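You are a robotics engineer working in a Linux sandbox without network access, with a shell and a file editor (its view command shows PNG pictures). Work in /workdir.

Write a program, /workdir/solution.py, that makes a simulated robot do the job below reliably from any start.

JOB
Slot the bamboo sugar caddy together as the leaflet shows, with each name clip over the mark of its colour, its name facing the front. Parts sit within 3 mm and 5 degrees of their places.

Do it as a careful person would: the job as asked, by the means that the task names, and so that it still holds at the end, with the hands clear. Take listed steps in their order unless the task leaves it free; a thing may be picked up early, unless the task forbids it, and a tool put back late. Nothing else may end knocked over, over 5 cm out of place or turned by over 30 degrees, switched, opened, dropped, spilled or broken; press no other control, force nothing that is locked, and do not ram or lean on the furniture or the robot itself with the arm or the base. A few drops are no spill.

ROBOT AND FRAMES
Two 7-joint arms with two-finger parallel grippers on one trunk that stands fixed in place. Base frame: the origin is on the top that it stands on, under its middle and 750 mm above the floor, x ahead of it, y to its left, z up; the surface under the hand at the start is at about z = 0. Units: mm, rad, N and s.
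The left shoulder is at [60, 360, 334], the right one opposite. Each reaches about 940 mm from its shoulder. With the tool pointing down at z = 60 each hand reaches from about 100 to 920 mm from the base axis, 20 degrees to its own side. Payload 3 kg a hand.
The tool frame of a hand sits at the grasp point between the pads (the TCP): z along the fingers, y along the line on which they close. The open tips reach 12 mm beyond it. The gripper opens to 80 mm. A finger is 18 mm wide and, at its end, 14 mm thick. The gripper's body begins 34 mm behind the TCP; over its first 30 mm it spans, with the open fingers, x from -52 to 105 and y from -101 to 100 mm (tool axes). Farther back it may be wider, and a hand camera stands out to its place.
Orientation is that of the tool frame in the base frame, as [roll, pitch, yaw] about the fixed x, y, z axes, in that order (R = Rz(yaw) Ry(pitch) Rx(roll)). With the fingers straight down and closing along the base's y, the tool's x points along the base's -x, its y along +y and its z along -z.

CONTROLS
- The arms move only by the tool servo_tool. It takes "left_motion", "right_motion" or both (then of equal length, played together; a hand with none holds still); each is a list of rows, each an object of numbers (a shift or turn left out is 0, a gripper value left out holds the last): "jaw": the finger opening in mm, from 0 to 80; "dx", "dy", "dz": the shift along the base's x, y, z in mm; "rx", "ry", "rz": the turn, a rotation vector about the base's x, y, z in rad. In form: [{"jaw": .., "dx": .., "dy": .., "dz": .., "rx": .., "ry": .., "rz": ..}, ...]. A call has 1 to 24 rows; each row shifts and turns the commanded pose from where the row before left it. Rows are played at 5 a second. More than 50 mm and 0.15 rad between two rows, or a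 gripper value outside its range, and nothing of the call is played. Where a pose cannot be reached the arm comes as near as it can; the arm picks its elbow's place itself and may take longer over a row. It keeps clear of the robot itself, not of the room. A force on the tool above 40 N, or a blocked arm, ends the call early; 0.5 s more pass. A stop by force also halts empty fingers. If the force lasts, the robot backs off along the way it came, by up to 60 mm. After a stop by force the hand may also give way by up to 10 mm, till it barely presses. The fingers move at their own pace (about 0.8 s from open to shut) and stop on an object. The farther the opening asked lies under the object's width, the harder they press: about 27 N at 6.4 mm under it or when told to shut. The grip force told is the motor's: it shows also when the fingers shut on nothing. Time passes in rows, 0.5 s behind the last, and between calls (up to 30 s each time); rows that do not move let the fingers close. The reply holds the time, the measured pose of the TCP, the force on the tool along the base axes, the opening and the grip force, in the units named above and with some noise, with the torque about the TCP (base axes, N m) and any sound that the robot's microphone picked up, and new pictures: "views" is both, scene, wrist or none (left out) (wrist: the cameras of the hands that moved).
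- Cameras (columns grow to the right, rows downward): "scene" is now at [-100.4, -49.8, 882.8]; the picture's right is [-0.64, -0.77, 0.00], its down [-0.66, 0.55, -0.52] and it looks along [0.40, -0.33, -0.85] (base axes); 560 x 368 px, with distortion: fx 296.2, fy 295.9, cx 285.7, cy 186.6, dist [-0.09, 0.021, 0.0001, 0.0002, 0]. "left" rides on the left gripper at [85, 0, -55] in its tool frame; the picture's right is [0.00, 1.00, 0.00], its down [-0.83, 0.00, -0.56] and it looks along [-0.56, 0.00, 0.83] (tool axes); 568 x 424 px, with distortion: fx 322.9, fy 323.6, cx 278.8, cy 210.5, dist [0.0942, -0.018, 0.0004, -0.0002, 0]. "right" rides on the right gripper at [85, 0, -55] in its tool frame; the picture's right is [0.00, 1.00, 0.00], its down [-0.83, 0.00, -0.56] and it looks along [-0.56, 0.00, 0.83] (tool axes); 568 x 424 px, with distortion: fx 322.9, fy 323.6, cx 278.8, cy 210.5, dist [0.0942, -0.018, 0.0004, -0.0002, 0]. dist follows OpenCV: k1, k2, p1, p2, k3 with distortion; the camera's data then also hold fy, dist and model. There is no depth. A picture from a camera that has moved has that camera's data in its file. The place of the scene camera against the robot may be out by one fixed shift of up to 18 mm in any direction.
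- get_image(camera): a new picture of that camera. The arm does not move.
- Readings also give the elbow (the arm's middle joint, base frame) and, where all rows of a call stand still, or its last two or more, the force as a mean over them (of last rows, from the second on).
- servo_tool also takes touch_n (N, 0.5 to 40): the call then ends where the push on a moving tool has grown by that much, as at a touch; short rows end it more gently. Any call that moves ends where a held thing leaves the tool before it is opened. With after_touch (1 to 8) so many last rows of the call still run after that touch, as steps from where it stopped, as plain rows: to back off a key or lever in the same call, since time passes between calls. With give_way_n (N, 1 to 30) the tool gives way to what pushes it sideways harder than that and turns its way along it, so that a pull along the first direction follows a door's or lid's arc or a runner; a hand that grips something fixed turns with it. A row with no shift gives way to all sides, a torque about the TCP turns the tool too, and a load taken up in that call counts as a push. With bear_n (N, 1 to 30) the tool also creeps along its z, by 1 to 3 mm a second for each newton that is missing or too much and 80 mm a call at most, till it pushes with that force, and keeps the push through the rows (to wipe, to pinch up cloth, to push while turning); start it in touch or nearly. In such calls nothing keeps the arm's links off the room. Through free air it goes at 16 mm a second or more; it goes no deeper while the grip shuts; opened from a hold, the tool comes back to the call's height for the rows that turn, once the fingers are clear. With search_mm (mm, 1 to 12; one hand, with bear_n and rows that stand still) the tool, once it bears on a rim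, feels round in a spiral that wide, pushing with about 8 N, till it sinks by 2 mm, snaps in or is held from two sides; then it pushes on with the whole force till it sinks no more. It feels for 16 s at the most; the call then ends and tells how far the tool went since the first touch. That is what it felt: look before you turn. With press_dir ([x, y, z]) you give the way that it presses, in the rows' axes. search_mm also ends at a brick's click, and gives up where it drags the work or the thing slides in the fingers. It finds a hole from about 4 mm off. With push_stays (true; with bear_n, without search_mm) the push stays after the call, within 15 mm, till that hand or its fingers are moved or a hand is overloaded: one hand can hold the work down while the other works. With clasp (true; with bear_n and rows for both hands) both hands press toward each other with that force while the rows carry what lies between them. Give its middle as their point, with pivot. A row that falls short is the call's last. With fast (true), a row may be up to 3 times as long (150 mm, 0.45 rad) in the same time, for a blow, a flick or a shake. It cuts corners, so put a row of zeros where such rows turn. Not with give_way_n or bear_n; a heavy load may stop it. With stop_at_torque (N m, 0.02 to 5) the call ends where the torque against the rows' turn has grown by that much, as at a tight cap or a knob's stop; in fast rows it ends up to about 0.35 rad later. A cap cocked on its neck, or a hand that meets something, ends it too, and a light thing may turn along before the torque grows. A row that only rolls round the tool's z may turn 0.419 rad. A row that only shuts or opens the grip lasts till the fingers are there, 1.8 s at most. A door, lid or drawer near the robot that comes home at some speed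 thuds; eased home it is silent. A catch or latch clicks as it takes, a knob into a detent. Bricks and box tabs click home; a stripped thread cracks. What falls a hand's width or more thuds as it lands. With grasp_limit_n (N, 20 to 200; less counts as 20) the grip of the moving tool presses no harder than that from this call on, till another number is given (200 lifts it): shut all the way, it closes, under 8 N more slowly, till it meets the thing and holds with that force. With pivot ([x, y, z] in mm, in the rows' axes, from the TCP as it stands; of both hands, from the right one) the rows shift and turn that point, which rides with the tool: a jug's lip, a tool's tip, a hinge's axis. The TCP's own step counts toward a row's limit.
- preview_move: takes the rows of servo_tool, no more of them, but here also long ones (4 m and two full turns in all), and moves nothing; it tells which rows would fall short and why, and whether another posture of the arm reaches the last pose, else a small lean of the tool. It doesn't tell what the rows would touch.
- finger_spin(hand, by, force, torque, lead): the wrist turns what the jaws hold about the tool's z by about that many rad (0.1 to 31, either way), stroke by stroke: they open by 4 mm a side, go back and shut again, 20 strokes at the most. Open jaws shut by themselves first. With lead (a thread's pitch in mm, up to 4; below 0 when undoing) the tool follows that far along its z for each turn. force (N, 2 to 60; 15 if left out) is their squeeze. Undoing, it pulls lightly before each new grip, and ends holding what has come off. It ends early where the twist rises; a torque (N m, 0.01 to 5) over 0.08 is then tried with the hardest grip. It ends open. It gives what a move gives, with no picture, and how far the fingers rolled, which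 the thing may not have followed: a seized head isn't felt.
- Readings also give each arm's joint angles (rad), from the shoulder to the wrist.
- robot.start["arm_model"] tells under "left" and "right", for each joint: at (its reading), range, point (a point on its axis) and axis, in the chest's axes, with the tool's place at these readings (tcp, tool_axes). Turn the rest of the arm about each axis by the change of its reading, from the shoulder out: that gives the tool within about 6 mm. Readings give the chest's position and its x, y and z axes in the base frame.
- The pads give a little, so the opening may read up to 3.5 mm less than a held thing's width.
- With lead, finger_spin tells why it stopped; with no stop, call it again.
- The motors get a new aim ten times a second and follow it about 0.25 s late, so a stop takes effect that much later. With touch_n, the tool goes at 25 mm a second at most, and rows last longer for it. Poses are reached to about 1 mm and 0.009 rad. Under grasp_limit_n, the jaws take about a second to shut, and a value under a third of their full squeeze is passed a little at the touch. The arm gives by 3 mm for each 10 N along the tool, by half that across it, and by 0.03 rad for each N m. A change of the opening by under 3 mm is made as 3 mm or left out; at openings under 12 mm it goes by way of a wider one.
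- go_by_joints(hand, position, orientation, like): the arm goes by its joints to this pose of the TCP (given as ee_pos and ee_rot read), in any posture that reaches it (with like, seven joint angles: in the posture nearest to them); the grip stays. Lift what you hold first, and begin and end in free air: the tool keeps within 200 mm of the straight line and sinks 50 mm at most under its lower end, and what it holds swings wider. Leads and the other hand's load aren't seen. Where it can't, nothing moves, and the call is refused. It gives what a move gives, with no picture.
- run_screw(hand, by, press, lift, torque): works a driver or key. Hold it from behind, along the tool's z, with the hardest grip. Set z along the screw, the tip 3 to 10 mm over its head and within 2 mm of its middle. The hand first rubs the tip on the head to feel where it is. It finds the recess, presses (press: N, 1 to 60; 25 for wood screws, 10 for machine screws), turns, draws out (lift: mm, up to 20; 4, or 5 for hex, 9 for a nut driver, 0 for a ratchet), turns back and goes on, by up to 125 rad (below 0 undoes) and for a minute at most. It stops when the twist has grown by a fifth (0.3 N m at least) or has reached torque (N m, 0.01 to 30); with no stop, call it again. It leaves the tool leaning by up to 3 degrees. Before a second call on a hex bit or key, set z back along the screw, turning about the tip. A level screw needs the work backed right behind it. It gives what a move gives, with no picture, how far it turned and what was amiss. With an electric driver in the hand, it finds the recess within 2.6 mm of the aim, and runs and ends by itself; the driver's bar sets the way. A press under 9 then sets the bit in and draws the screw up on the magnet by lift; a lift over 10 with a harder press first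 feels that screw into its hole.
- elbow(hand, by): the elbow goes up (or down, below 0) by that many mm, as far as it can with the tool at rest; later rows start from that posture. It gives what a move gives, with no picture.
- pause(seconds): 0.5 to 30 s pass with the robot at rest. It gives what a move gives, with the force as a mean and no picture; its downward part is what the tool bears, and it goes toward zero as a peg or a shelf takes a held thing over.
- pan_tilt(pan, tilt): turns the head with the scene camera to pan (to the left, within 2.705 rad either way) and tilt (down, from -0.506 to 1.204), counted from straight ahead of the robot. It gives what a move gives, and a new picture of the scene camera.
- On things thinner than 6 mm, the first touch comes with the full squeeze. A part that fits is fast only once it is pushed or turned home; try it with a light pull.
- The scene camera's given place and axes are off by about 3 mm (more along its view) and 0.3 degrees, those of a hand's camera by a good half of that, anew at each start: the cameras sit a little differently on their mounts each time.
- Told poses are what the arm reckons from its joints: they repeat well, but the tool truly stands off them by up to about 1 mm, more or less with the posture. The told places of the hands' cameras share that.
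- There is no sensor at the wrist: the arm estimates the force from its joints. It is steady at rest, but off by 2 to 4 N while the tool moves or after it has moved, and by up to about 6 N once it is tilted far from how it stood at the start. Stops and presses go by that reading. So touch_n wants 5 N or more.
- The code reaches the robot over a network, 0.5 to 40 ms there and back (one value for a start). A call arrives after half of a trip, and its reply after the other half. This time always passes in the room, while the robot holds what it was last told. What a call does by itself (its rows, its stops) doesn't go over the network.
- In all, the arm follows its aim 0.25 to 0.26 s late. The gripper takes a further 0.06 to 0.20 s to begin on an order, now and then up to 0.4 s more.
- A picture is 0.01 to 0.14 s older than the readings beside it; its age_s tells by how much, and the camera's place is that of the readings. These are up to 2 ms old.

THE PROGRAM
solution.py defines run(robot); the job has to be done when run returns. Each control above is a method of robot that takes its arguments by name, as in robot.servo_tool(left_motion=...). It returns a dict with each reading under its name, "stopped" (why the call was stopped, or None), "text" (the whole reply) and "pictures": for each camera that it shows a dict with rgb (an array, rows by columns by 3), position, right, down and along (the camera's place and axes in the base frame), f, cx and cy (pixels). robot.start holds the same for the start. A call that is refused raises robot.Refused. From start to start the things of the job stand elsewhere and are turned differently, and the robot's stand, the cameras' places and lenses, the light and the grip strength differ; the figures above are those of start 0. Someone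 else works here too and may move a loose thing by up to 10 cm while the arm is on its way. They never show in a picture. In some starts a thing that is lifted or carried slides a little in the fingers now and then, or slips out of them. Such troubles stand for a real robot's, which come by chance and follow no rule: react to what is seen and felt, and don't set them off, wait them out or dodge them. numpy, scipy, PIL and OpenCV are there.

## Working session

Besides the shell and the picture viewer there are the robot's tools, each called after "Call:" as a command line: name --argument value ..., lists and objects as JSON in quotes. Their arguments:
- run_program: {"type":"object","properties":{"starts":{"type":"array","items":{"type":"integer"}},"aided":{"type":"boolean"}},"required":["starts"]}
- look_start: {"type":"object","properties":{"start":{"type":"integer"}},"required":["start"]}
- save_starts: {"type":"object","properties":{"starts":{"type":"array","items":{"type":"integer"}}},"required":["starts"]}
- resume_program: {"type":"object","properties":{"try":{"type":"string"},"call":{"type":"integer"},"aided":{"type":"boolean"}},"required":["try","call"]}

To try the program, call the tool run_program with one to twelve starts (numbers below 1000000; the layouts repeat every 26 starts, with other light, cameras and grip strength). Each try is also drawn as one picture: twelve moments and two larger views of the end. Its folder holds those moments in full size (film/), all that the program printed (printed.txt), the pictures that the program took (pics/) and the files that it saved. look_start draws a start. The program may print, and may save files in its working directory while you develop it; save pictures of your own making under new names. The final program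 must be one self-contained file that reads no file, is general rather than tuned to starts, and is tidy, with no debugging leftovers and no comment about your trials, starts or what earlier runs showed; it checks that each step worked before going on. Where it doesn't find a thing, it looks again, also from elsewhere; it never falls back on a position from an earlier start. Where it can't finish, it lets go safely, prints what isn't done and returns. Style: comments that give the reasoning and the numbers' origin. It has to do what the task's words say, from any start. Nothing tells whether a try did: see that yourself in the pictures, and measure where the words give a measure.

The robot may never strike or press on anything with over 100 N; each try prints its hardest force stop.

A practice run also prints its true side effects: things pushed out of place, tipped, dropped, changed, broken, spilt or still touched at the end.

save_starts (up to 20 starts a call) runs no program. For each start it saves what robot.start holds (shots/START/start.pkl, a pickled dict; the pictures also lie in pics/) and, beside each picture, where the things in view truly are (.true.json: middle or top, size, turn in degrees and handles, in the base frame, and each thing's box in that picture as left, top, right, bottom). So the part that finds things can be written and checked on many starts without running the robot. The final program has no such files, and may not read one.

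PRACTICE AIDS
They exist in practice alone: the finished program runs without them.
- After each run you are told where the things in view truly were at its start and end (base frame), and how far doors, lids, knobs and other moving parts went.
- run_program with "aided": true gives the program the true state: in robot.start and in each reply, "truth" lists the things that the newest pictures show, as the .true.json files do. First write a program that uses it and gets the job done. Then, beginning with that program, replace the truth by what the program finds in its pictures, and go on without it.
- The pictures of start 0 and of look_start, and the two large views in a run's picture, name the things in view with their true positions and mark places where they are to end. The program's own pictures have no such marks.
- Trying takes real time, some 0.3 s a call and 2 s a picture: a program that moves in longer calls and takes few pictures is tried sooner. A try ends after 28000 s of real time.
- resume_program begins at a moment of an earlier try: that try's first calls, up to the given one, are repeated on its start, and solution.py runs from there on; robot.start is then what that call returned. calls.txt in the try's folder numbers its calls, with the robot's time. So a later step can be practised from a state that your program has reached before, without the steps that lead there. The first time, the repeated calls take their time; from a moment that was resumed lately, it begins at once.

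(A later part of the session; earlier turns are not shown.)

Call:
run_program --starts '[182,183,184,185,186,187,188,189,190,191,192,193]'

```text
start 182: the program ran to its end; ended at 589 s after 385 calls; force stops 0; side effects: none; picture: runs/043_start182/film.png
truly, at the start (base frame, mm): caddy base middle [276.0, -513.0, 84.0], turned 88.0 degrees; stepped fin middle [278.0, -784.0, 71.0], turned 178.0 degrees; stepped fin middle [280.0, -719.0, 71.0], turned 178.0 degrees; low cross wall middle [430.0, -228.0, 38.0], turned 88.0 degrees; middle cross wall middle [280.0, -223.0, 51.0], turned 88.0 degrees; high cross wall middle [200.0, -221.0, 63.0], turned 88.0 degrees; header sign middle [360.0, -226.0, 40.0], turned 88.0 degrees; name clip middle [442.0, -503.0, 39.0], turned 88.0 degrees; name clip middle [437.0, -643.0, 39.0], turned 88.0 degrees; name clip middle [444.0, -433.0, 39.0], turned 88.0 degrees; name clip middle [440.0, -573.0, 39.0], turned 88.0 degrees; clip rail middle [441.0, -538.0, 28.0], turned 88.0 degrees; long grey board middle [306.0, -514.0, 4.0], turned 88.0 degrees; fin holder middle [278.0, -784.0, 17.0], turned 88.0 degrees; wall holder middle [315.0, -224.0, 17.0], turned 88.0 degrees
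truly, at the end (base frame, mm): caddy base middle [276.0, -513.0, 84.0], turned 88.0 degrees; stepped fin middle [275.0, -571.0, 69.0], turned 178.0 degrees; stepped fin middle [277.0, -514.0, 69.0], turned 178.0 degrees; stepped fin middle [278.0, -456.0, 69.0], turned 178.0 degrees; low cross wall middle [359.0, -516.0, 49.0], turned 88.0 degrees; middle cross wall middle [276.0, -514.0, 62.0], turned -92.0 degrees; high cross wall middle [194.0, -511.0, 74.0], turned -92.0 degrees; header sign middle [195.0, -511.0, 152.0], turned -92.0 degrees; name clip middle [356.0, -603.0, 65.0], turned 88.0 degrees; name clip middle [358.0, -546.0, 65.0], turned 89.0 degrees; name clip middle [360.0, -487.0, 65.0], turned 88.0 degrees; name clip middle [361.0, -430.0, 65.0], turned 88.0 degrees; clip rail middle [439.0, -538.0, 28.0], turned 88.0 degrees; long grey board middle [306.0, -514.0, 4.0], turned 88.0 degrees; fin holder middle [278.0, -784.0, 17.0], turned 88.0 degrees; wall holder middle [315.0, -224.0, 17.0], turned 88.0 degrees
All parts were seen in their places.

start 183: the program ran to its end; ended at 548 s after 379 calls; force stops 0; side effects: none; picture: runs/043_start183/film.png
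truly, at the start (base frame, mm): caddy base middle [325.0, -464.0, 84.0], turned 91.0 degrees; stepped fin middle [341.0, -734.0, 71.0], turned -179.0 degrees; stepped fin middle [340.0, -669.0, 71.0], turned -179.0 degrees; low cross wall middle [463.0, -171.0, 38.0], turned 91.0 degrees; middle cross wall middle [313.0, -174.0, 51.0], turned 91.0 degrees; high cross wall middle [233.0, -176.0, 63.0], turned 91.0 degrees; header sign middle [393.0, -173.0, 40.0], turned 91.0 degrees; name clip middle [489.0, -445.0, 39.0], turned 91.0 degrees; name clip middle [493.0, -585.0, 39.0], turned 91.0 degrees; name clip middle [488.0, -375.0, 39.0], turned 91.0 degrees; name clip middle [491.0, -515.0, 39.0], turned 91.0 degrees; clip rail middle [490.0, -480.0, 28.0], turned 91.0 degrees; long grey board middle [355.0, -464.0, 4.0], turned 91.0 degrees; wall holder middle [348.0, -174.0, 17.0], turned 91.0 degrees; fin holder middle [341.0, -734.0, 17.0], turned 91.0 degrees
truly, at the end (base frame, mm): caddy base middle [325.0, -464.0, 84.0], turned 91.0 degrees; stepped fin middle [327.0, -522.0, 69.0], turned -179.0 degrees; stepped fin middle [325.0, -464.0, 69.0], turned -179.0 degrees; stepped fin middle [324.0, -406.0, 69.0], turned -179.0 degrees; low cross wall middle [407.0, -462.0, 49.0], turned 91.0 degrees; middle cross wall middle [325.0, -464.0, 62.0], turned -89.0 degrees; high cross wall middle [244.0, -465.0, 74.0], turned -89.0 degrees; header sign middle [243.0, -466.0, 152.0], turned -89.0 degrees; name clip middle [410.0, -548.0, 65.0], turned 91.0 degrees; name clip middle [408.0, -491.0, 65.0], turned 91.0 degrees; name clip middle [407.0, -434.0, 65.0], turned 92.0 degrees; name clip middle [405.0, -376.0, 65.0], turned 92.0 degrees; clip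 rail middle [489.0, -480.0, 28.0], turned 92.0 degrees; long grey board middle [355.0, -464.0, 4.0], turned 91.0 degrees; fin holder middle [341.0, -734.0, 17.0], turned 91.0 degrees; wall holder middle [348.0, -174.0, 17.0], turned 91.0 degrees
All parts were seen in their places.

start 184: the program ran to its end; ended at 558 s after 377 calls; force stops 0; side effects: none; picture: runs/043_start184/film.png
truly, at the start (base frame, mm): caddy base middle [361.0, -514.0, 84.0], turned 91.0 degrees; stepped fin middle [374.0, -849.0, 71.0], turned -179.0 degrees; stepped fin middle [373.0, -784.0, 71.0], turned -179.0 degrees; stepped fin middle [373.0, -719.0, 71.0], turned -179.0 degrees; low cross wall middle [503.0, -223.0, 38.0], turned 91.0 degrees; middle cross wall middle [353.0, -225.0, 51.0], turned 91.0 degrees; high cross wall middle [273.0, -225.0, 63.0], turned 91.0 degrees; header sign middle [433.0, -224.0, 40.0], turned 91.0 degrees; name clip middle [526.0, -498.0, 39.0], turned 91.0 degrees; name clip middle [527.0, -638.0, 39.0], turned 91.0 degrees; name clip middle [525.0, -428.0, 39.0], turned 91.0 degrees; name clip middle [526.0, -568.0, 39.0], turned 91.0 degrees; long grey board middle [391.0, -514.0, 4.0], turned 91.0 degrees; clip rail middle [526.0, -533.0, 28.0], turned 91.0 degrees; fin holder middle [373.0, -784.0, 17.0], turned 91.0 degrees; wall holder middle [388.0, -224.0, 17.0], turned 91.0 degrees
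truly, at the end (base frame, mm): caddy base middle [361.0, -514.0, 84.0], turned 91.0 degrees; stepped fin middle [361.0, -572.0, 69.0], turned -179.0 degrees; stepped fin middle [361.0, -514.0, 69.0], turned -179.0 degrees; stepped fin middle [360.0, -456.0, 69.0], turned -179.0 degrees; low cross wall middle [443.0, -513.0, 49.0], turned 91.0 degrees; middle cross wall middle [361.0, -514.0, 62.0], turned -90.0 degrees; high cross wall middle [279.0, -516.0, 74.0], turned -89.0 degrees; header sign middle [279.0, -516.0, 152.0], turned -89.0 degrees; name clip middle [444.0, -601.0, 65.0], turned 91.0 degrees; name clip middle [443.0, -542.0, 65.0], turned 90.0 degrees; name clip middle [443.0, -486.0, 65.0], turned 91.0 degrees; name clip middle [442.0, -427.0, 65.0], turned 90.0 degrees; clip rail middle [525.0, -533.0, 28.0], turned 90.0 degrees; long grey board middle [391.0, -514.0, 4.0], turned 91.0 degrees; fin holder middle [373.0, -784.0, 17.0], turned 91.0 degrees; wall holder middle [388.0, -224.0, 17.0], turned 91.0 degrees
All parts were seen in their places.

start 185: the program ran to its end; ended at 594 s after 378 calls; force stops 0; side effects: none; picture: runs/043_start185/film.png
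truly, at the start (base frame, mm): caddy base middle [314.0, -422.0, 84.0], turned 88.0 degrees; stepped fin middle [315.0, -693.0, 71.0], turned 178.0 degrees; stepped fin middle [317.0, -628.0, 71.0], turned 178.0 degrees; low cross wall middle [469.0, -138.0, 38.0], turned 88.0 degrees; middle cross wall middle [319.0, -132.0, 51.0], turned 88.0 degrees; high cross wall middle [239.0, -130.0, 63.0], turned 88.0 degrees; header sign middle [399.0, -135.0, 40.0], turned 88.0 degrees; name clip middle [479.0, -413.0, 39.0], turned 88.0 degrees; name clip middle [474.0, -553.0, 39.0], turned 88.0 degrees; name clip middle [482.0, -343.0, 39.0], turned 88.0 degrees; name clip middle [477.0, -483.0, 39.0], turned 88.0 degrees; clip rail middle [478.0, -448.0, 28.0], turned 88.0 degrees; long grey board middle [344.0, -423.0, 4.0], turned 88.0 degrees; fin holder middle [315.0, -693.0, 17.0], turned 88.0 degrees; wall holder middle [354.0, -134.0, 17.0], turned 88.0 degrees
truly, at the end (base frame, mm): caddy base middle [314.0, -423.0, 84.0], turned 88.0 degrees; stepped fin middle [312.0, -481.0, 69.0], turned 178.0 degrees; stepped fin middle [314.0, -423.0, 69.0], turned 178.0 degrees; stepped fin middle [316.0, -365.0, 69.0], turned 178.0 degrees; low cross wall middle [396.0, -425.0, 49.0], turned 88.0 degrees; middle cross wall middle [314.0, -423.0, 62.0], turned -92.0 degrees; high cross wall middle [232.0, -420.0, 74.0], turned -92.0 degrees; header sign middle [232.0, -420.0, 152.0], turned -92.0 degrees; name clip middle [393.0, -512.0, 65.0], turned 89.0 degrees; name clip middle [395.0, -454.0, 65.0], turned 88.0 degrees; name clip middle [397.0, -397.0, 65.0], turned 88.0 degrees; name clip middle [398.0, -339.0, 65.0], turned 88.0 degrees; clip rail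 middle [476.0, -448.0, 28.0], turned 88.0 degrees; long grey board middle [344.0, -423.0, 4.0], turned 88.0 degrees; fin holder middle [315.0, -693.0, 17.0], turned 88.0 degrees; wall holder middle [353.0, -134.0, 17.0], turned 88.0 degrees
All parts were seen in their places.

start 186: the program ran to its end; ended at 558 s after 378 calls; force stops 0; side effects: none; picture: runs/043_start186/film.png
truly, at the start (base frame, mm): caddy base middle [380.0, -456.0, 84.0], turned 90.0 degrees; stepped fin middle [387.0, -791.0, 71.0], turned 180.0 degrees; stepped fin middle [388.0, -726.0, 71.0], turned 180.0 degrees; stepped fin middle [388.0, -661.0, 71.0], turned 180.0 degrees; low cross wall middle [527.0, -167.0, 38.0], turned 90.0 degrees; middle cross wall middle [377.0, -166.0, 51.0], turned 90.0 degrees; high cross wall middle [297.0, -165.0, 63.0], turned 90.0 degrees; header sign middle [457.0, -167.0, 40.0], turned 90.0 degrees; name clip middle [545.0, -442.0, 39.0], turned 90.0 degrees; name clip middle [544.0, -582.0, 39.0], turned 90.0 degrees; name clip middle [546.0, -372.0, 39.0], turned 90.0 degrees; name clip middle [545.0, -512.0, 39.0], turned 90.0 degrees; leaflet middle [103.0, -717.0, 133.0], turned 96.0 degrees; fin holder middle [388.0, -726.0, 17.0], turned 90.0 degrees; wall holder middle [412.0, -166.0, 17.0], turned 90.0 degrees
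truly, at the end (base frame, mm): caddy base middle [380.0, -456.0, 84.0], turned 90.0 degrees; stepped fin middle [380.0, -514.0, 69.0], turned 180.0 degrees; stepped fin middle [380.0, -456.0, 69.0], turned 180.0 degrees; stepped fin middle [381.0, -398.0, 69.0], turned 180.0 degrees; low cross wall middle [462.0, -456.0, 49.0], turned 90.0 degrees; middle cross wall middle [380.0, -457.0, 62.0], turned 89.0 degrees; high cross wall middle [298.0, -456.0, 74.0], turned -90.0 degrees; header sign middle [298.0, -456.0, 152.0], turned -90.0 degrees; name clip middle [462.0, -544.0, 65.0], turned 90.0 degrees; name clip middle [461.0, -486.0, 65.0], turned 90.0 degrees; name clip middle [462.0, -428.0, 65.0], turned 90.0 degrees; name clip middle [462.0, -370.0, 65.0], turned 90.0 degrees; clip rail middle [546.0, -477.0, 28.0], turned 90.0 degrees; long grey board middle [410.0, -456.0, 4.0], turned 90.0 degrees; fin holder middle [388.0, -726.0, 17.0], turned 89.0 degrees; wall holder middle [412.0, -166.0, 17.0], turned 90.0 degrees
All parts were seen in their places.

start 187: the program ran to its end; ended at 570 s after 376 calls; force stops 0; side effects: none; picture: runs/043_start187/film.png
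truly, at the start (base frame, mm): caddy base middle [368.0, -471.0, 84.0], turned 87.0 degrees; stepped fin middle [363.0, -806.0, 71.0], turned 177.0 degrees; stepped fin middle [366.0, -741.0, 71.0], turned 177.0 degrees; stepped fin middle [369.0, -676.0, 71.0], turned 177.0 degrees; low cross wall middle [527.0, -188.0, 38.0], turned 87.0 degrees; middle cross wall middle [377.0, -181.0, 51.0], turned 87.0 degrees; high cross wall middle [297.0, -177.0, 63.0], turned 87.0 degrees; header sign middle [457.0, -185.0, 40.0], turned 87.0 degrees; name clip middle [534.0, -464.0, 39.0], turned 87.0 degrees; name clip middle [527.0, -603.0, 39.0], turned 87.0 degrees; name clip middle [537.0, -394.0, 39.0], turned 87.0 degrees; name clip middle [531.0, -534.0, 39.0], turned 87.0 degrees; clip rail middle [532.0, -499.0, 28.0], turned 87.0 degrees; long grey board middle [398.0, -472.0, 4.0], turned 87.0 degrees; wall holder middle [412.0, -183.0, 17.0], turned 87.0 degrees; fin holder middle [366.0, -741.0, 17.0], turned 87.0 degrees
truly, at the end (base frame, mm): caddy base middle [368.0, -471.0, 84.0], turned 87.0 degrees; stepped fin middle [366.0, -529.0, 69.0], turned 178.0 degrees; stepped fin middle [369.0, -471.0, 69.0], turned 178.0 degrees; stepped fin middle [371.0, -413.0, 69.0], turned 178.0 degrees; low cross wall middle [450.0, -474.0, 49.0], turned 88.0 degrees; middle cross wall middle [369.0, -471.0, 62.0], turned -92.0 degrees; high cross wall middle [287.0, -468.0, 74.0], turned -93.0 degrees; header sign middle [287.0, -467.0, 152.0], turned -93.0 degrees; name clip middle [446.0, -561.0, 65.0], turned 87.0 degrees; name clip middle [449.0, -504.0, 65.0], turned 88.0 degrees; name clip middle [452.0, -446.0, 65.0], turned 88.0 degrees; name clip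 middle [454.0, -389.0, 65.0], turned 87.0 degrees; clip rail middle [534.0, -499.0, 28.0], turned 88.0 degrees; long grey board middle [398.0, -472.0, 4.0], turned 87.0 degrees; fin holder middle [366.0, -741.0, 17.0], turned 87.0 degrees; wall holder middle [412.0, -183.0, 17.0], turned 87.0 degrees
All parts were seen in their places.

start 188: the program ran to its end; ended at 559 s after 379 calls; force stops 0; side effects: none; picture: runs/043_start188/film.png
truly, at the start (base frame, mm): caddy base middle [338.0, -480.0, 84.0], turned 90.0 degrees; stepped fin middle [349.0, -815.0, 71.0], turned -180.0 degrees; stepped fin middle [349.0, -750.0, 71.0], turned -180.0 degrees; stepped fin middle [349.0, -685.0, 71.0], turned -180.0 degrees; low cross wall middle [481.0, -190.0, 38.0], turned 90.0 degrees; middle cross wall middle [331.0, -190.0, 51.0], turned 90.0 degrees; high cross wall middle [251.0, -191.0, 63.0], turned 90.0 degrees; header sign middle [411.0, -190.0, 40.0], turned 90.0 degrees; name clip middle [503.0, -464.0, 39.0], turned 90.0 degrees; name clip middle [503.0, -604.0, 39.0], turned 90.0 degrees; name clip middle [502.0, -394.0, 39.0], turned 90.0 degrees; name clip middle [503.0, -534.0, 39.0], turned 90.0 degrees; clip rail middle [503.0, -499.0, 28.0], turned 90.0 degrees; long grey board middle [368.0, -480.0, 4.0], turned 90.0 degrees; wall holder middle [366.0, -190.0, 17.0], turned 90.0 degrees
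truly, at the end (base frame, mm): caddy base middle [338.0, -480.0, 84.0], turned 90.0 degrees; stepped fin middle [338.0, -538.0, 69.0], turned -179.0 degrees; stepped fin middle [338.0, -480.0, 69.0], turned -179.0 degrees; stepped fin middle [338.0, -422.0, 69.0], turned -179.0 degrees; low cross wall middle [419.0, -479.0, 49.0], turned 90.0 degrees; middle cross wall middle [337.0, -481.0, 62.0], turned -90.0 degrees; high cross wall middle [255.0, -482.0, 74.0], turned -90.0 degrees; header sign middle [256.0, -481.0, 152.0], turned -90.0 degrees; name clip middle [420.0, -568.0, 65.0], turned 91.0 degrees; name clip middle [419.0, -509.0, 65.0], turned 90.0 degrees; name clip middle [419.0, -451.0, 65.0], turned 90.0 degrees; name clip middle [419.0, -394.0, 65.0], turned 90.0 degrees; clip rail middle [502.0, -499.0, 28.0], turned 90.0 degrees; long grey board middle [368.0, -480.0, 4.0], turned 90.0 degrees; fin holder middle [349.0, -750.0, 17.0], turned 90.0 degrees; wall holder middle [366.0, -190.0, 17.0], turned 90.0 degrees
All parts were seen in their places.

start 189: the program ran to its end; ended at 557 s after 377 calls; force stops 0; side effects: none; picture: runs/043_start189/film.png
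truly, at the start (base frame, mm): caddy base middle [338.0, -501.0, 84.0], turned 92.0 degrees; stepped fin middle [361.0, -836.0, 71.0], turned -178.0 degrees; stepped fin middle [358.0, -771.0, 71.0], turned -178.0 degrees; stepped fin middle [356.0, -706.0, 71.0], turned -178.0 degrees; low cross wall middle [473.0, -206.0, 38.0], turned 92.0 degrees; middle cross wall middle [323.0, -212.0, 51.0], turned 92.0 degrees; high cross wall middle [243.0, -215.0, 63.0], turned 92.0 degrees; header sign middle [403.0, -209.0, 40.0], turned 92.0 degrees; name clip middle [503.0, -480.0, 39.0], turned 92.0 degrees; name clip middle [508.0, -620.0, 39.0], turned 92.0 degrees; name clip middle [500.0, -410.0, 39.0], turned 92.0 degrees; name clip middle [505.0, -550.0, 39.0], turned 92.0 degrees; long grey board middle [368.0, -500.0, 4.0], turned 92.0 degrees; clip rail middle [504.0, -515.0, 28.0], turned 92.0 degrees; wall holder middle [358.0, -210.0, 17.0], turned 92.0 degrees
truly, at the end (base frame, mm): caddy base middle [338.0, -502.0, 84.0], turned 92.0 degrees; stepped fin middle [341.0, -560.0, 69.0], turned -178.0 degrees; stepped fin middle [339.0, -501.0, 69.0], turned -178.0 degrees; stepped fin middle [336.0, -443.0, 69.0], turned -178.0 degrees; low cross wall middle [420.0, -498.0, 49.0], turned 92.0 degrees; middle cross wall middle [339.0, -501.0, 62.0], turned -88.0 degrees; high cross wall middle [257.0, -504.0, 74.0], turned -88.0 degrees; header sign middle [257.0, -505.0, 152.0], turned -88.0 degrees; name clip middle [424.0, -586.0, 65.0], turned 93.0 degrees; name clip middle [421.0, -527.0, 65.0], turned 92.0 degrees; name clip middle [419.0, -470.0, 65.0], turned 92.0 degrees; name clip middle [417.0, -413.0, 65.0], turned 93.0 degrees; clip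 rail middle [503.0, -515.0, 28.0], turned 92.0 degrees; long grey board middle [368.0, -500.0, 4.0], turned 92.0 degrees; fin holder middle [358.0, -769.0, 17.0], turned 92.0 degrees; wall holder middle [358.0, -210.0, 17.0], turned 92.0 degrees
All parts were seen in their places.

start 190: the program ran to its end; ended at 558 s after 378 calls; force stops 0; side effects: none; picture: runs/043_start190/film.png
truly, at the start (base frame, mm): caddy base middle [362.0, -487.0, 84.0], turned 89.0 degrees; stepped fin middle [366.0, -823.0, 71.0], turned 179.0 degrees; stepped fin middle [367.0, -758.0, 71.0], turned 179.0 degrees; stepped fin middle [368.0, -693.0, 71.0], turned 179.0 degrees; low cross wall middle [512.0, -200.0, 38.0], turned 89.0 degrees; middle cross wall middle [362.0, -197.0, 51.0], turned 89.0 degrees; high cross wall middle [282.0, -196.0, 63.0], turned 89.0 degrees; header sign middle [442.0, -199.0, 40.0], turned 89.0 degrees; name clip middle [527.0, -475.0, 39.0], turned 89.0 degrees; name clip middle [525.0, -615.0, 39.0], turned 89.0 degrees; name clip middle [528.0, -405.0, 39.0], turned 89.0 degrees; name clip middle [526.0, -545.0, 39.0], turned 89.0 degrees; leaflet middle [39.0, -703.0, 133.0], turned 105.0 degrees; fin holder middle [367.0, -758.0, 17.0], turned 89.0 degrees; wall holder middle [397.0, -198.0, 17.0], turned 89.0 degrees
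truly, at the end (base frame, mm): caddy base middle [362.0, -488.0, 84.0], turned 89.0 degrees; stepped fin middle [361.0, -546.0, 69.0], turned 179.0 degrees; stepped fin middle [362.0, -487.0, 69.0], turned 179.0 degrees; stepped fin middle [363.0, -430.0, 69.0], turned 179.0 degrees; low cross wall middle [444.0, -489.0, 49.0], turned 89.0 degrees; middle cross wall middle [362.0, -488.0, 62.0], turned -91.0 degrees; high cross wall middle [280.0, -487.0, 74.0], turned -91.0 degrees; header sign middle [280.0, -487.0, 152.0], turned -91.0 degrees; name clip middle [443.0, -576.0, 65.0], turned 89.0 degrees; name clip middle [443.0, -517.0, 65.0], turned 89.0 degrees; name clip middle [444.0, -460.0, 65.0], turned 89.0 degrees; name clip middle [445.0, -403.0, 65.0], turned 89.0 degrees; clip rail middle [526.0, -510.0, 28.0], turned 89.0 degrees; long grey board middle [392.0, -488.0, 4.0], turned 89.0 degrees; fin holder middle [367.0, -757.0, 17.0], turned 89.0 degrees; wall holder middle [397.0, -198.0, 17.0], turned 89.0 degrees
All parts were seen in their places.

start 191: the program ran to its end; ended at 556 s after 378 calls; force stops 0; side effects: none; picture: runs/043_start191/film.png
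truly, at the start (base frame, mm): caddy base middle [331.0, -476.0, 84.0], turned 90.0 degrees; stepped fin middle [340.0, -746.0, 71.0], turned 180.0 degrees; stepped fin middle [340.0, -681.0, 71.0], turned 180.0 degrees; low cross wall middle [477.0, -187.0, 38.0], turned 90.0 degrees; middle cross wall middle [327.0, -186.0, 51.0], turned 90.0 degrees; high cross wall middle [247.0, -186.0, 63.0], turned 90.0 degrees; header sign middle [407.0, -187.0, 40.0], turned 90.0 degrees; name clip middle [496.0, -462.0, 39.0], turned 90.0 degrees; name clip middle [496.0, -602.0, 39.0], turned 90.0 degrees; name clip middle [496.0, -392.0, 39.0], turned 90.0 degrees; name clip middle [496.0, -532.0, 39.0], turned 90.0 degrees; clip rail middle [496.0, -497.0, 28.0], turned 90.0 degrees; long grey board middle [361.0, -476.0, 4.0], turned 90.0 degrees; wall holder middle [362.0, -186.0, 17.0], turned 90.0 degrees; fin holder middle [340.0, -746.0, 17.0], turned 90.0 degrees
truly, at the end (base frame, mm): caddy base middle [331.0, -476.0, 84.0], turned 90.0 degrees; stepped fin middle [331.0, -534.0, 69.0], turned -180.0 degrees; stepped fin middle [331.0, -476.0, 69.0], turned -180.0 degrees; stepped fin middle [331.0, -418.0, 69.0], turned -180.0 degrees; low cross wall middle [413.0, -476.0, 49.0], turned 90.0 degrees; middle cross wall middle [331.0, -477.0, 62.0], turned -90.0 degrees; high cross wall middle [249.0, -477.0, 74.0], turned -90.0 degrees; header sign middle [249.0, -477.0, 152.0], turned -90.0 degrees; name clip middle [413.0, -564.0, 65.0], turned 90.0 degrees; name clip middle [413.0, -505.0, 65.0], turned 90.0 degrees; name clip middle [413.0, -448.0, 65.0], turned 90.0 degrees; name clip middle [413.0, -391.0, 65.0], turned 90.0 degrees; clip rail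 middle [495.0, -497.0, 28.0], turned 90.0 degrees; long grey board middle [361.0, -476.0, 4.0], turned 90.0 degrees; fin holder middle [340.0, -746.0, 17.0], turned 90.0 degrees; wall holder middle [362.0, -186.0, 17.0], turned 90.0 degrees
All parts were seen in their places.

start 192: the program ran to its end; ended at 569 s after 379 calls; force stops 0; side effects: none; picture: runs/043_start192/film.png
truly, at the start (base frame, mm): caddy base middle [313.0, -463.0, 84.0], turned 90.0 degrees; stepped fin middle [324.0, -798.0, 71.0], turned -180.0 degrees; stepped fin middle [323.0, -733.0, 71.0], turned -180.0 degrees; stepped fin middle [323.0, -668.0, 71.0], turned -180.0 degrees; low cross wall middle [457.0, -173.0, 38.0], turned 90.0 degrees; middle cross wall middle [307.0, -173.0, 51.0], turned 90.0 degrees; high cross wall middle [227.0, -174.0, 63.0], turned 90.0 degrees; header sign middle [387.0, -173.0, 40.0], turned 90.0 degrees; name clip middle [478.0, -448.0, 39.0], turned 90.0 degrees; name clip middle [478.0, -588.0, 39.0], turned 90.0 degrees; name clip middle [477.0, -378.0, 39.0], turned 90.0 degrees; name clip middle [478.0, -518.0, 39.0], turned 90.0 degrees; clip rail middle [478.0, -483.0, 28.0], turned 90.0 degrees; long grey board middle [343.0, -463.0, 4.0], turned 90.0 degrees; wall holder middle [342.0, -173.0, 17.0], turned 90.0 degrees; fin holder middle [323.0, -733.0, 17.0], turned 90.0 degrees
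truly, at the end (base frame, mm): caddy base middle [313.0, -463.0, 84.0], turned 90.0 degrees; stepped fin middle [313.0, -521.0, 69.0], turned 180.0 degrees; stepped fin middle [313.0, -463.0, 69.0], turned 180.0 degrees; stepped fin middle [313.0, -405.0, 69.0], turned 180.0 degrees; low cross wall middle [395.0, -464.0, 49.0], turned 90.0 degrees; middle cross wall middle [313.0, -463.0, 62.0], turned -90.0 degrees; high cross wall middle [230.0, -463.0, 74.0], turned -90.0 degrees; header sign middle [231.0, -464.0, 152.0], turned -90.0 degrees; name clip middle [395.0, -551.0, 65.0], turned 90.0 degrees; name clip middle [395.0, -493.0, 65.0], turned 90.0 degrees; name clip middle [395.0, -435.0, 65.0], turned 90.0 degrees; name clip middle [394.0, -377.0, 65.0], turned 90.0 degrees; clip rail middle [477.0, -483.0, 28.0], turned 90.0 degrees; long grey board middle [343.0, -463.0, 4.0], turned 90.0 degrees; fin holder middle [323.0, -733.0, 17.0], turned 90.0 degrees; wall holder middle [342.0, -173.0, 17.0], turned 90.0 degrees
All parts were seen in their places.

start 193: the program ran to its end; ended at 673 s after 430 calls; force stops 0; side effects: none; picture: runs/043_start193/film.png
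truly, at the start (base frame, mm): caddy base middle [325.0, -417.0, 84.0], turned 3.0 degrees; stepped fin middle [332.0, -728.0, 71.0], turned -180.0 degrees; stepped fin middle [332.0, -663.0, 71.0], turned -180.0 degrees; stepped fin middle [331.0, -598.0, 71.0], turned -180.0 degrees; low cross wall middle [464.0, -102.0, 38.0], turned 90.0 degrees; middle cross wall middle [314.0, -103.0, 51.0], turned 90.0 degrees; high cross wall middle [234.0, -103.0, 63.0], turned 90.0 degrees; header sign middle [394.0, -102.0, 40.0], turned 90.0 degrees; name clip middle [485.0, -377.0, 39.0], turned 90.0 degrees; name clip middle [486.0, -517.0, 39.0], turned 90.0 degrees; name clip middle [485.0, -307.0, 39.0], turned 90.0 degrees; name clip middle [486.0, -447.0, 39.0], turned 90.0 degrees; fin holder middle [332.0, -663.0, 17.0], turned 90.0 degrees; clip rail middle [486.0, -412.0, 28.0], turned 90.0 degrees; long grey board middle [350.0, -393.0, 4.0], turned 90.0 degrees; wall holder middle [349.0, -103.0, 17.0], turned 90.0 degrees
truly, at the end (base frame, mm): caddy base middle [325.0, -417.0, 84.0], turned 3.0 degrees; stepped fin middle [267.0, -420.0, 69.0], turned 94.0 degrees; stepped fin middle [325.0, -417.0, 69.0], turned 94.0 degrees; stepped fin middle [383.0, -413.0, 69.0], turned 93.0 degrees; low cross wall middle [330.0, -498.0, 49.0], turned 3.0 degrees; middle cross wall middle [325.0, -416.0, 62.0], turned 3.0 degrees; high cross wall middle [320.0, -334.0, 74.0], turned 3.0 degrees; header sign middle [320.0, -335.0, 152.0], turned 4.0 degrees; name clip middle [242.0, -504.0, 65.0], turned 4.0 degrees; name clip middle [301.0, -500.0, 65.0], turned 3.0 degrees; name clip middle [359.0, -497.0, 65.0], turned 3.0 degrees; name clip middle [417.0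, -493.0, 65.0], turned 3.0 degrees; fin holder middle [332.0, -663.0, 17.0], turned 90.0 degrees; long grey board middle [351.0, -393.0, 4.0], turned 90.0 degrees; clip rail middle [486.0, -412.0, 28.0], turned 91.0 degrees; leaflet middle [35.0, -735.0, 133.0], turned 84.0 degrees
All parts were seen in their places.
```

```bash
cd /workdir && md5sum solution.py final_v8.py && cat ends.py && python3 ends.py 043 && for s in $(seq 182 193); do echo "$s: $(cat runs/043_start$s/printed.txt | head -5 | cut -c1-150 | tr '\n' '|')"; done
```

```text
47b72475f0174ca4019a831e0f33839e  solution.py
47b72475f0174ca4019a831e0f33839e  final_v8.py
import sys, glob, cv2, numpy as np
ims=[]
for d in sorted(glob.glob(f'runs/{sys.argv[1]}_start*'), key=lambda d:int(d.split('start')[1])):
    f=sorted(glob.glob(d+'/pics/*_right.png'))[-1]
    im=cv2.imread(f)[::-1,::-1][100:330,60:510].astype(float)
    im=255*np.clip(im/np.percentile(im,99),0,1)**0.7
    im=cv2.resize(im.astype(np.uint8),None,fx=1.4,fy=1.4,interpolation=cv2.INTER_CUBIC)
    cv2.putText(im,d.split('start')[1],(5,25),0,0.8,(0,255,255),2); ims.append(im)
while len(ims)%3: ims.append(ims[0]*0)
cv2.imwrite('pics/m.png',np.vstack([np.hstack(ims[i:i+3]) for i in range(0,len(ims),3)]))
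182: All parts were seen in their places.|
183: All parts were seen in their places.|
184: All parts were seen in their places.|
185: All parts were seen in their places.|
186: All parts were seen in their places.|
187: All parts were seen in their places.|
188: All parts were seen in their places.|
189: All parts were seen in their places.|
190: All parts were seen in their places.|
191: All parts were seen in their places.|
192: All parts were seen in their places.|
193: All parts were seen in their places.|
```

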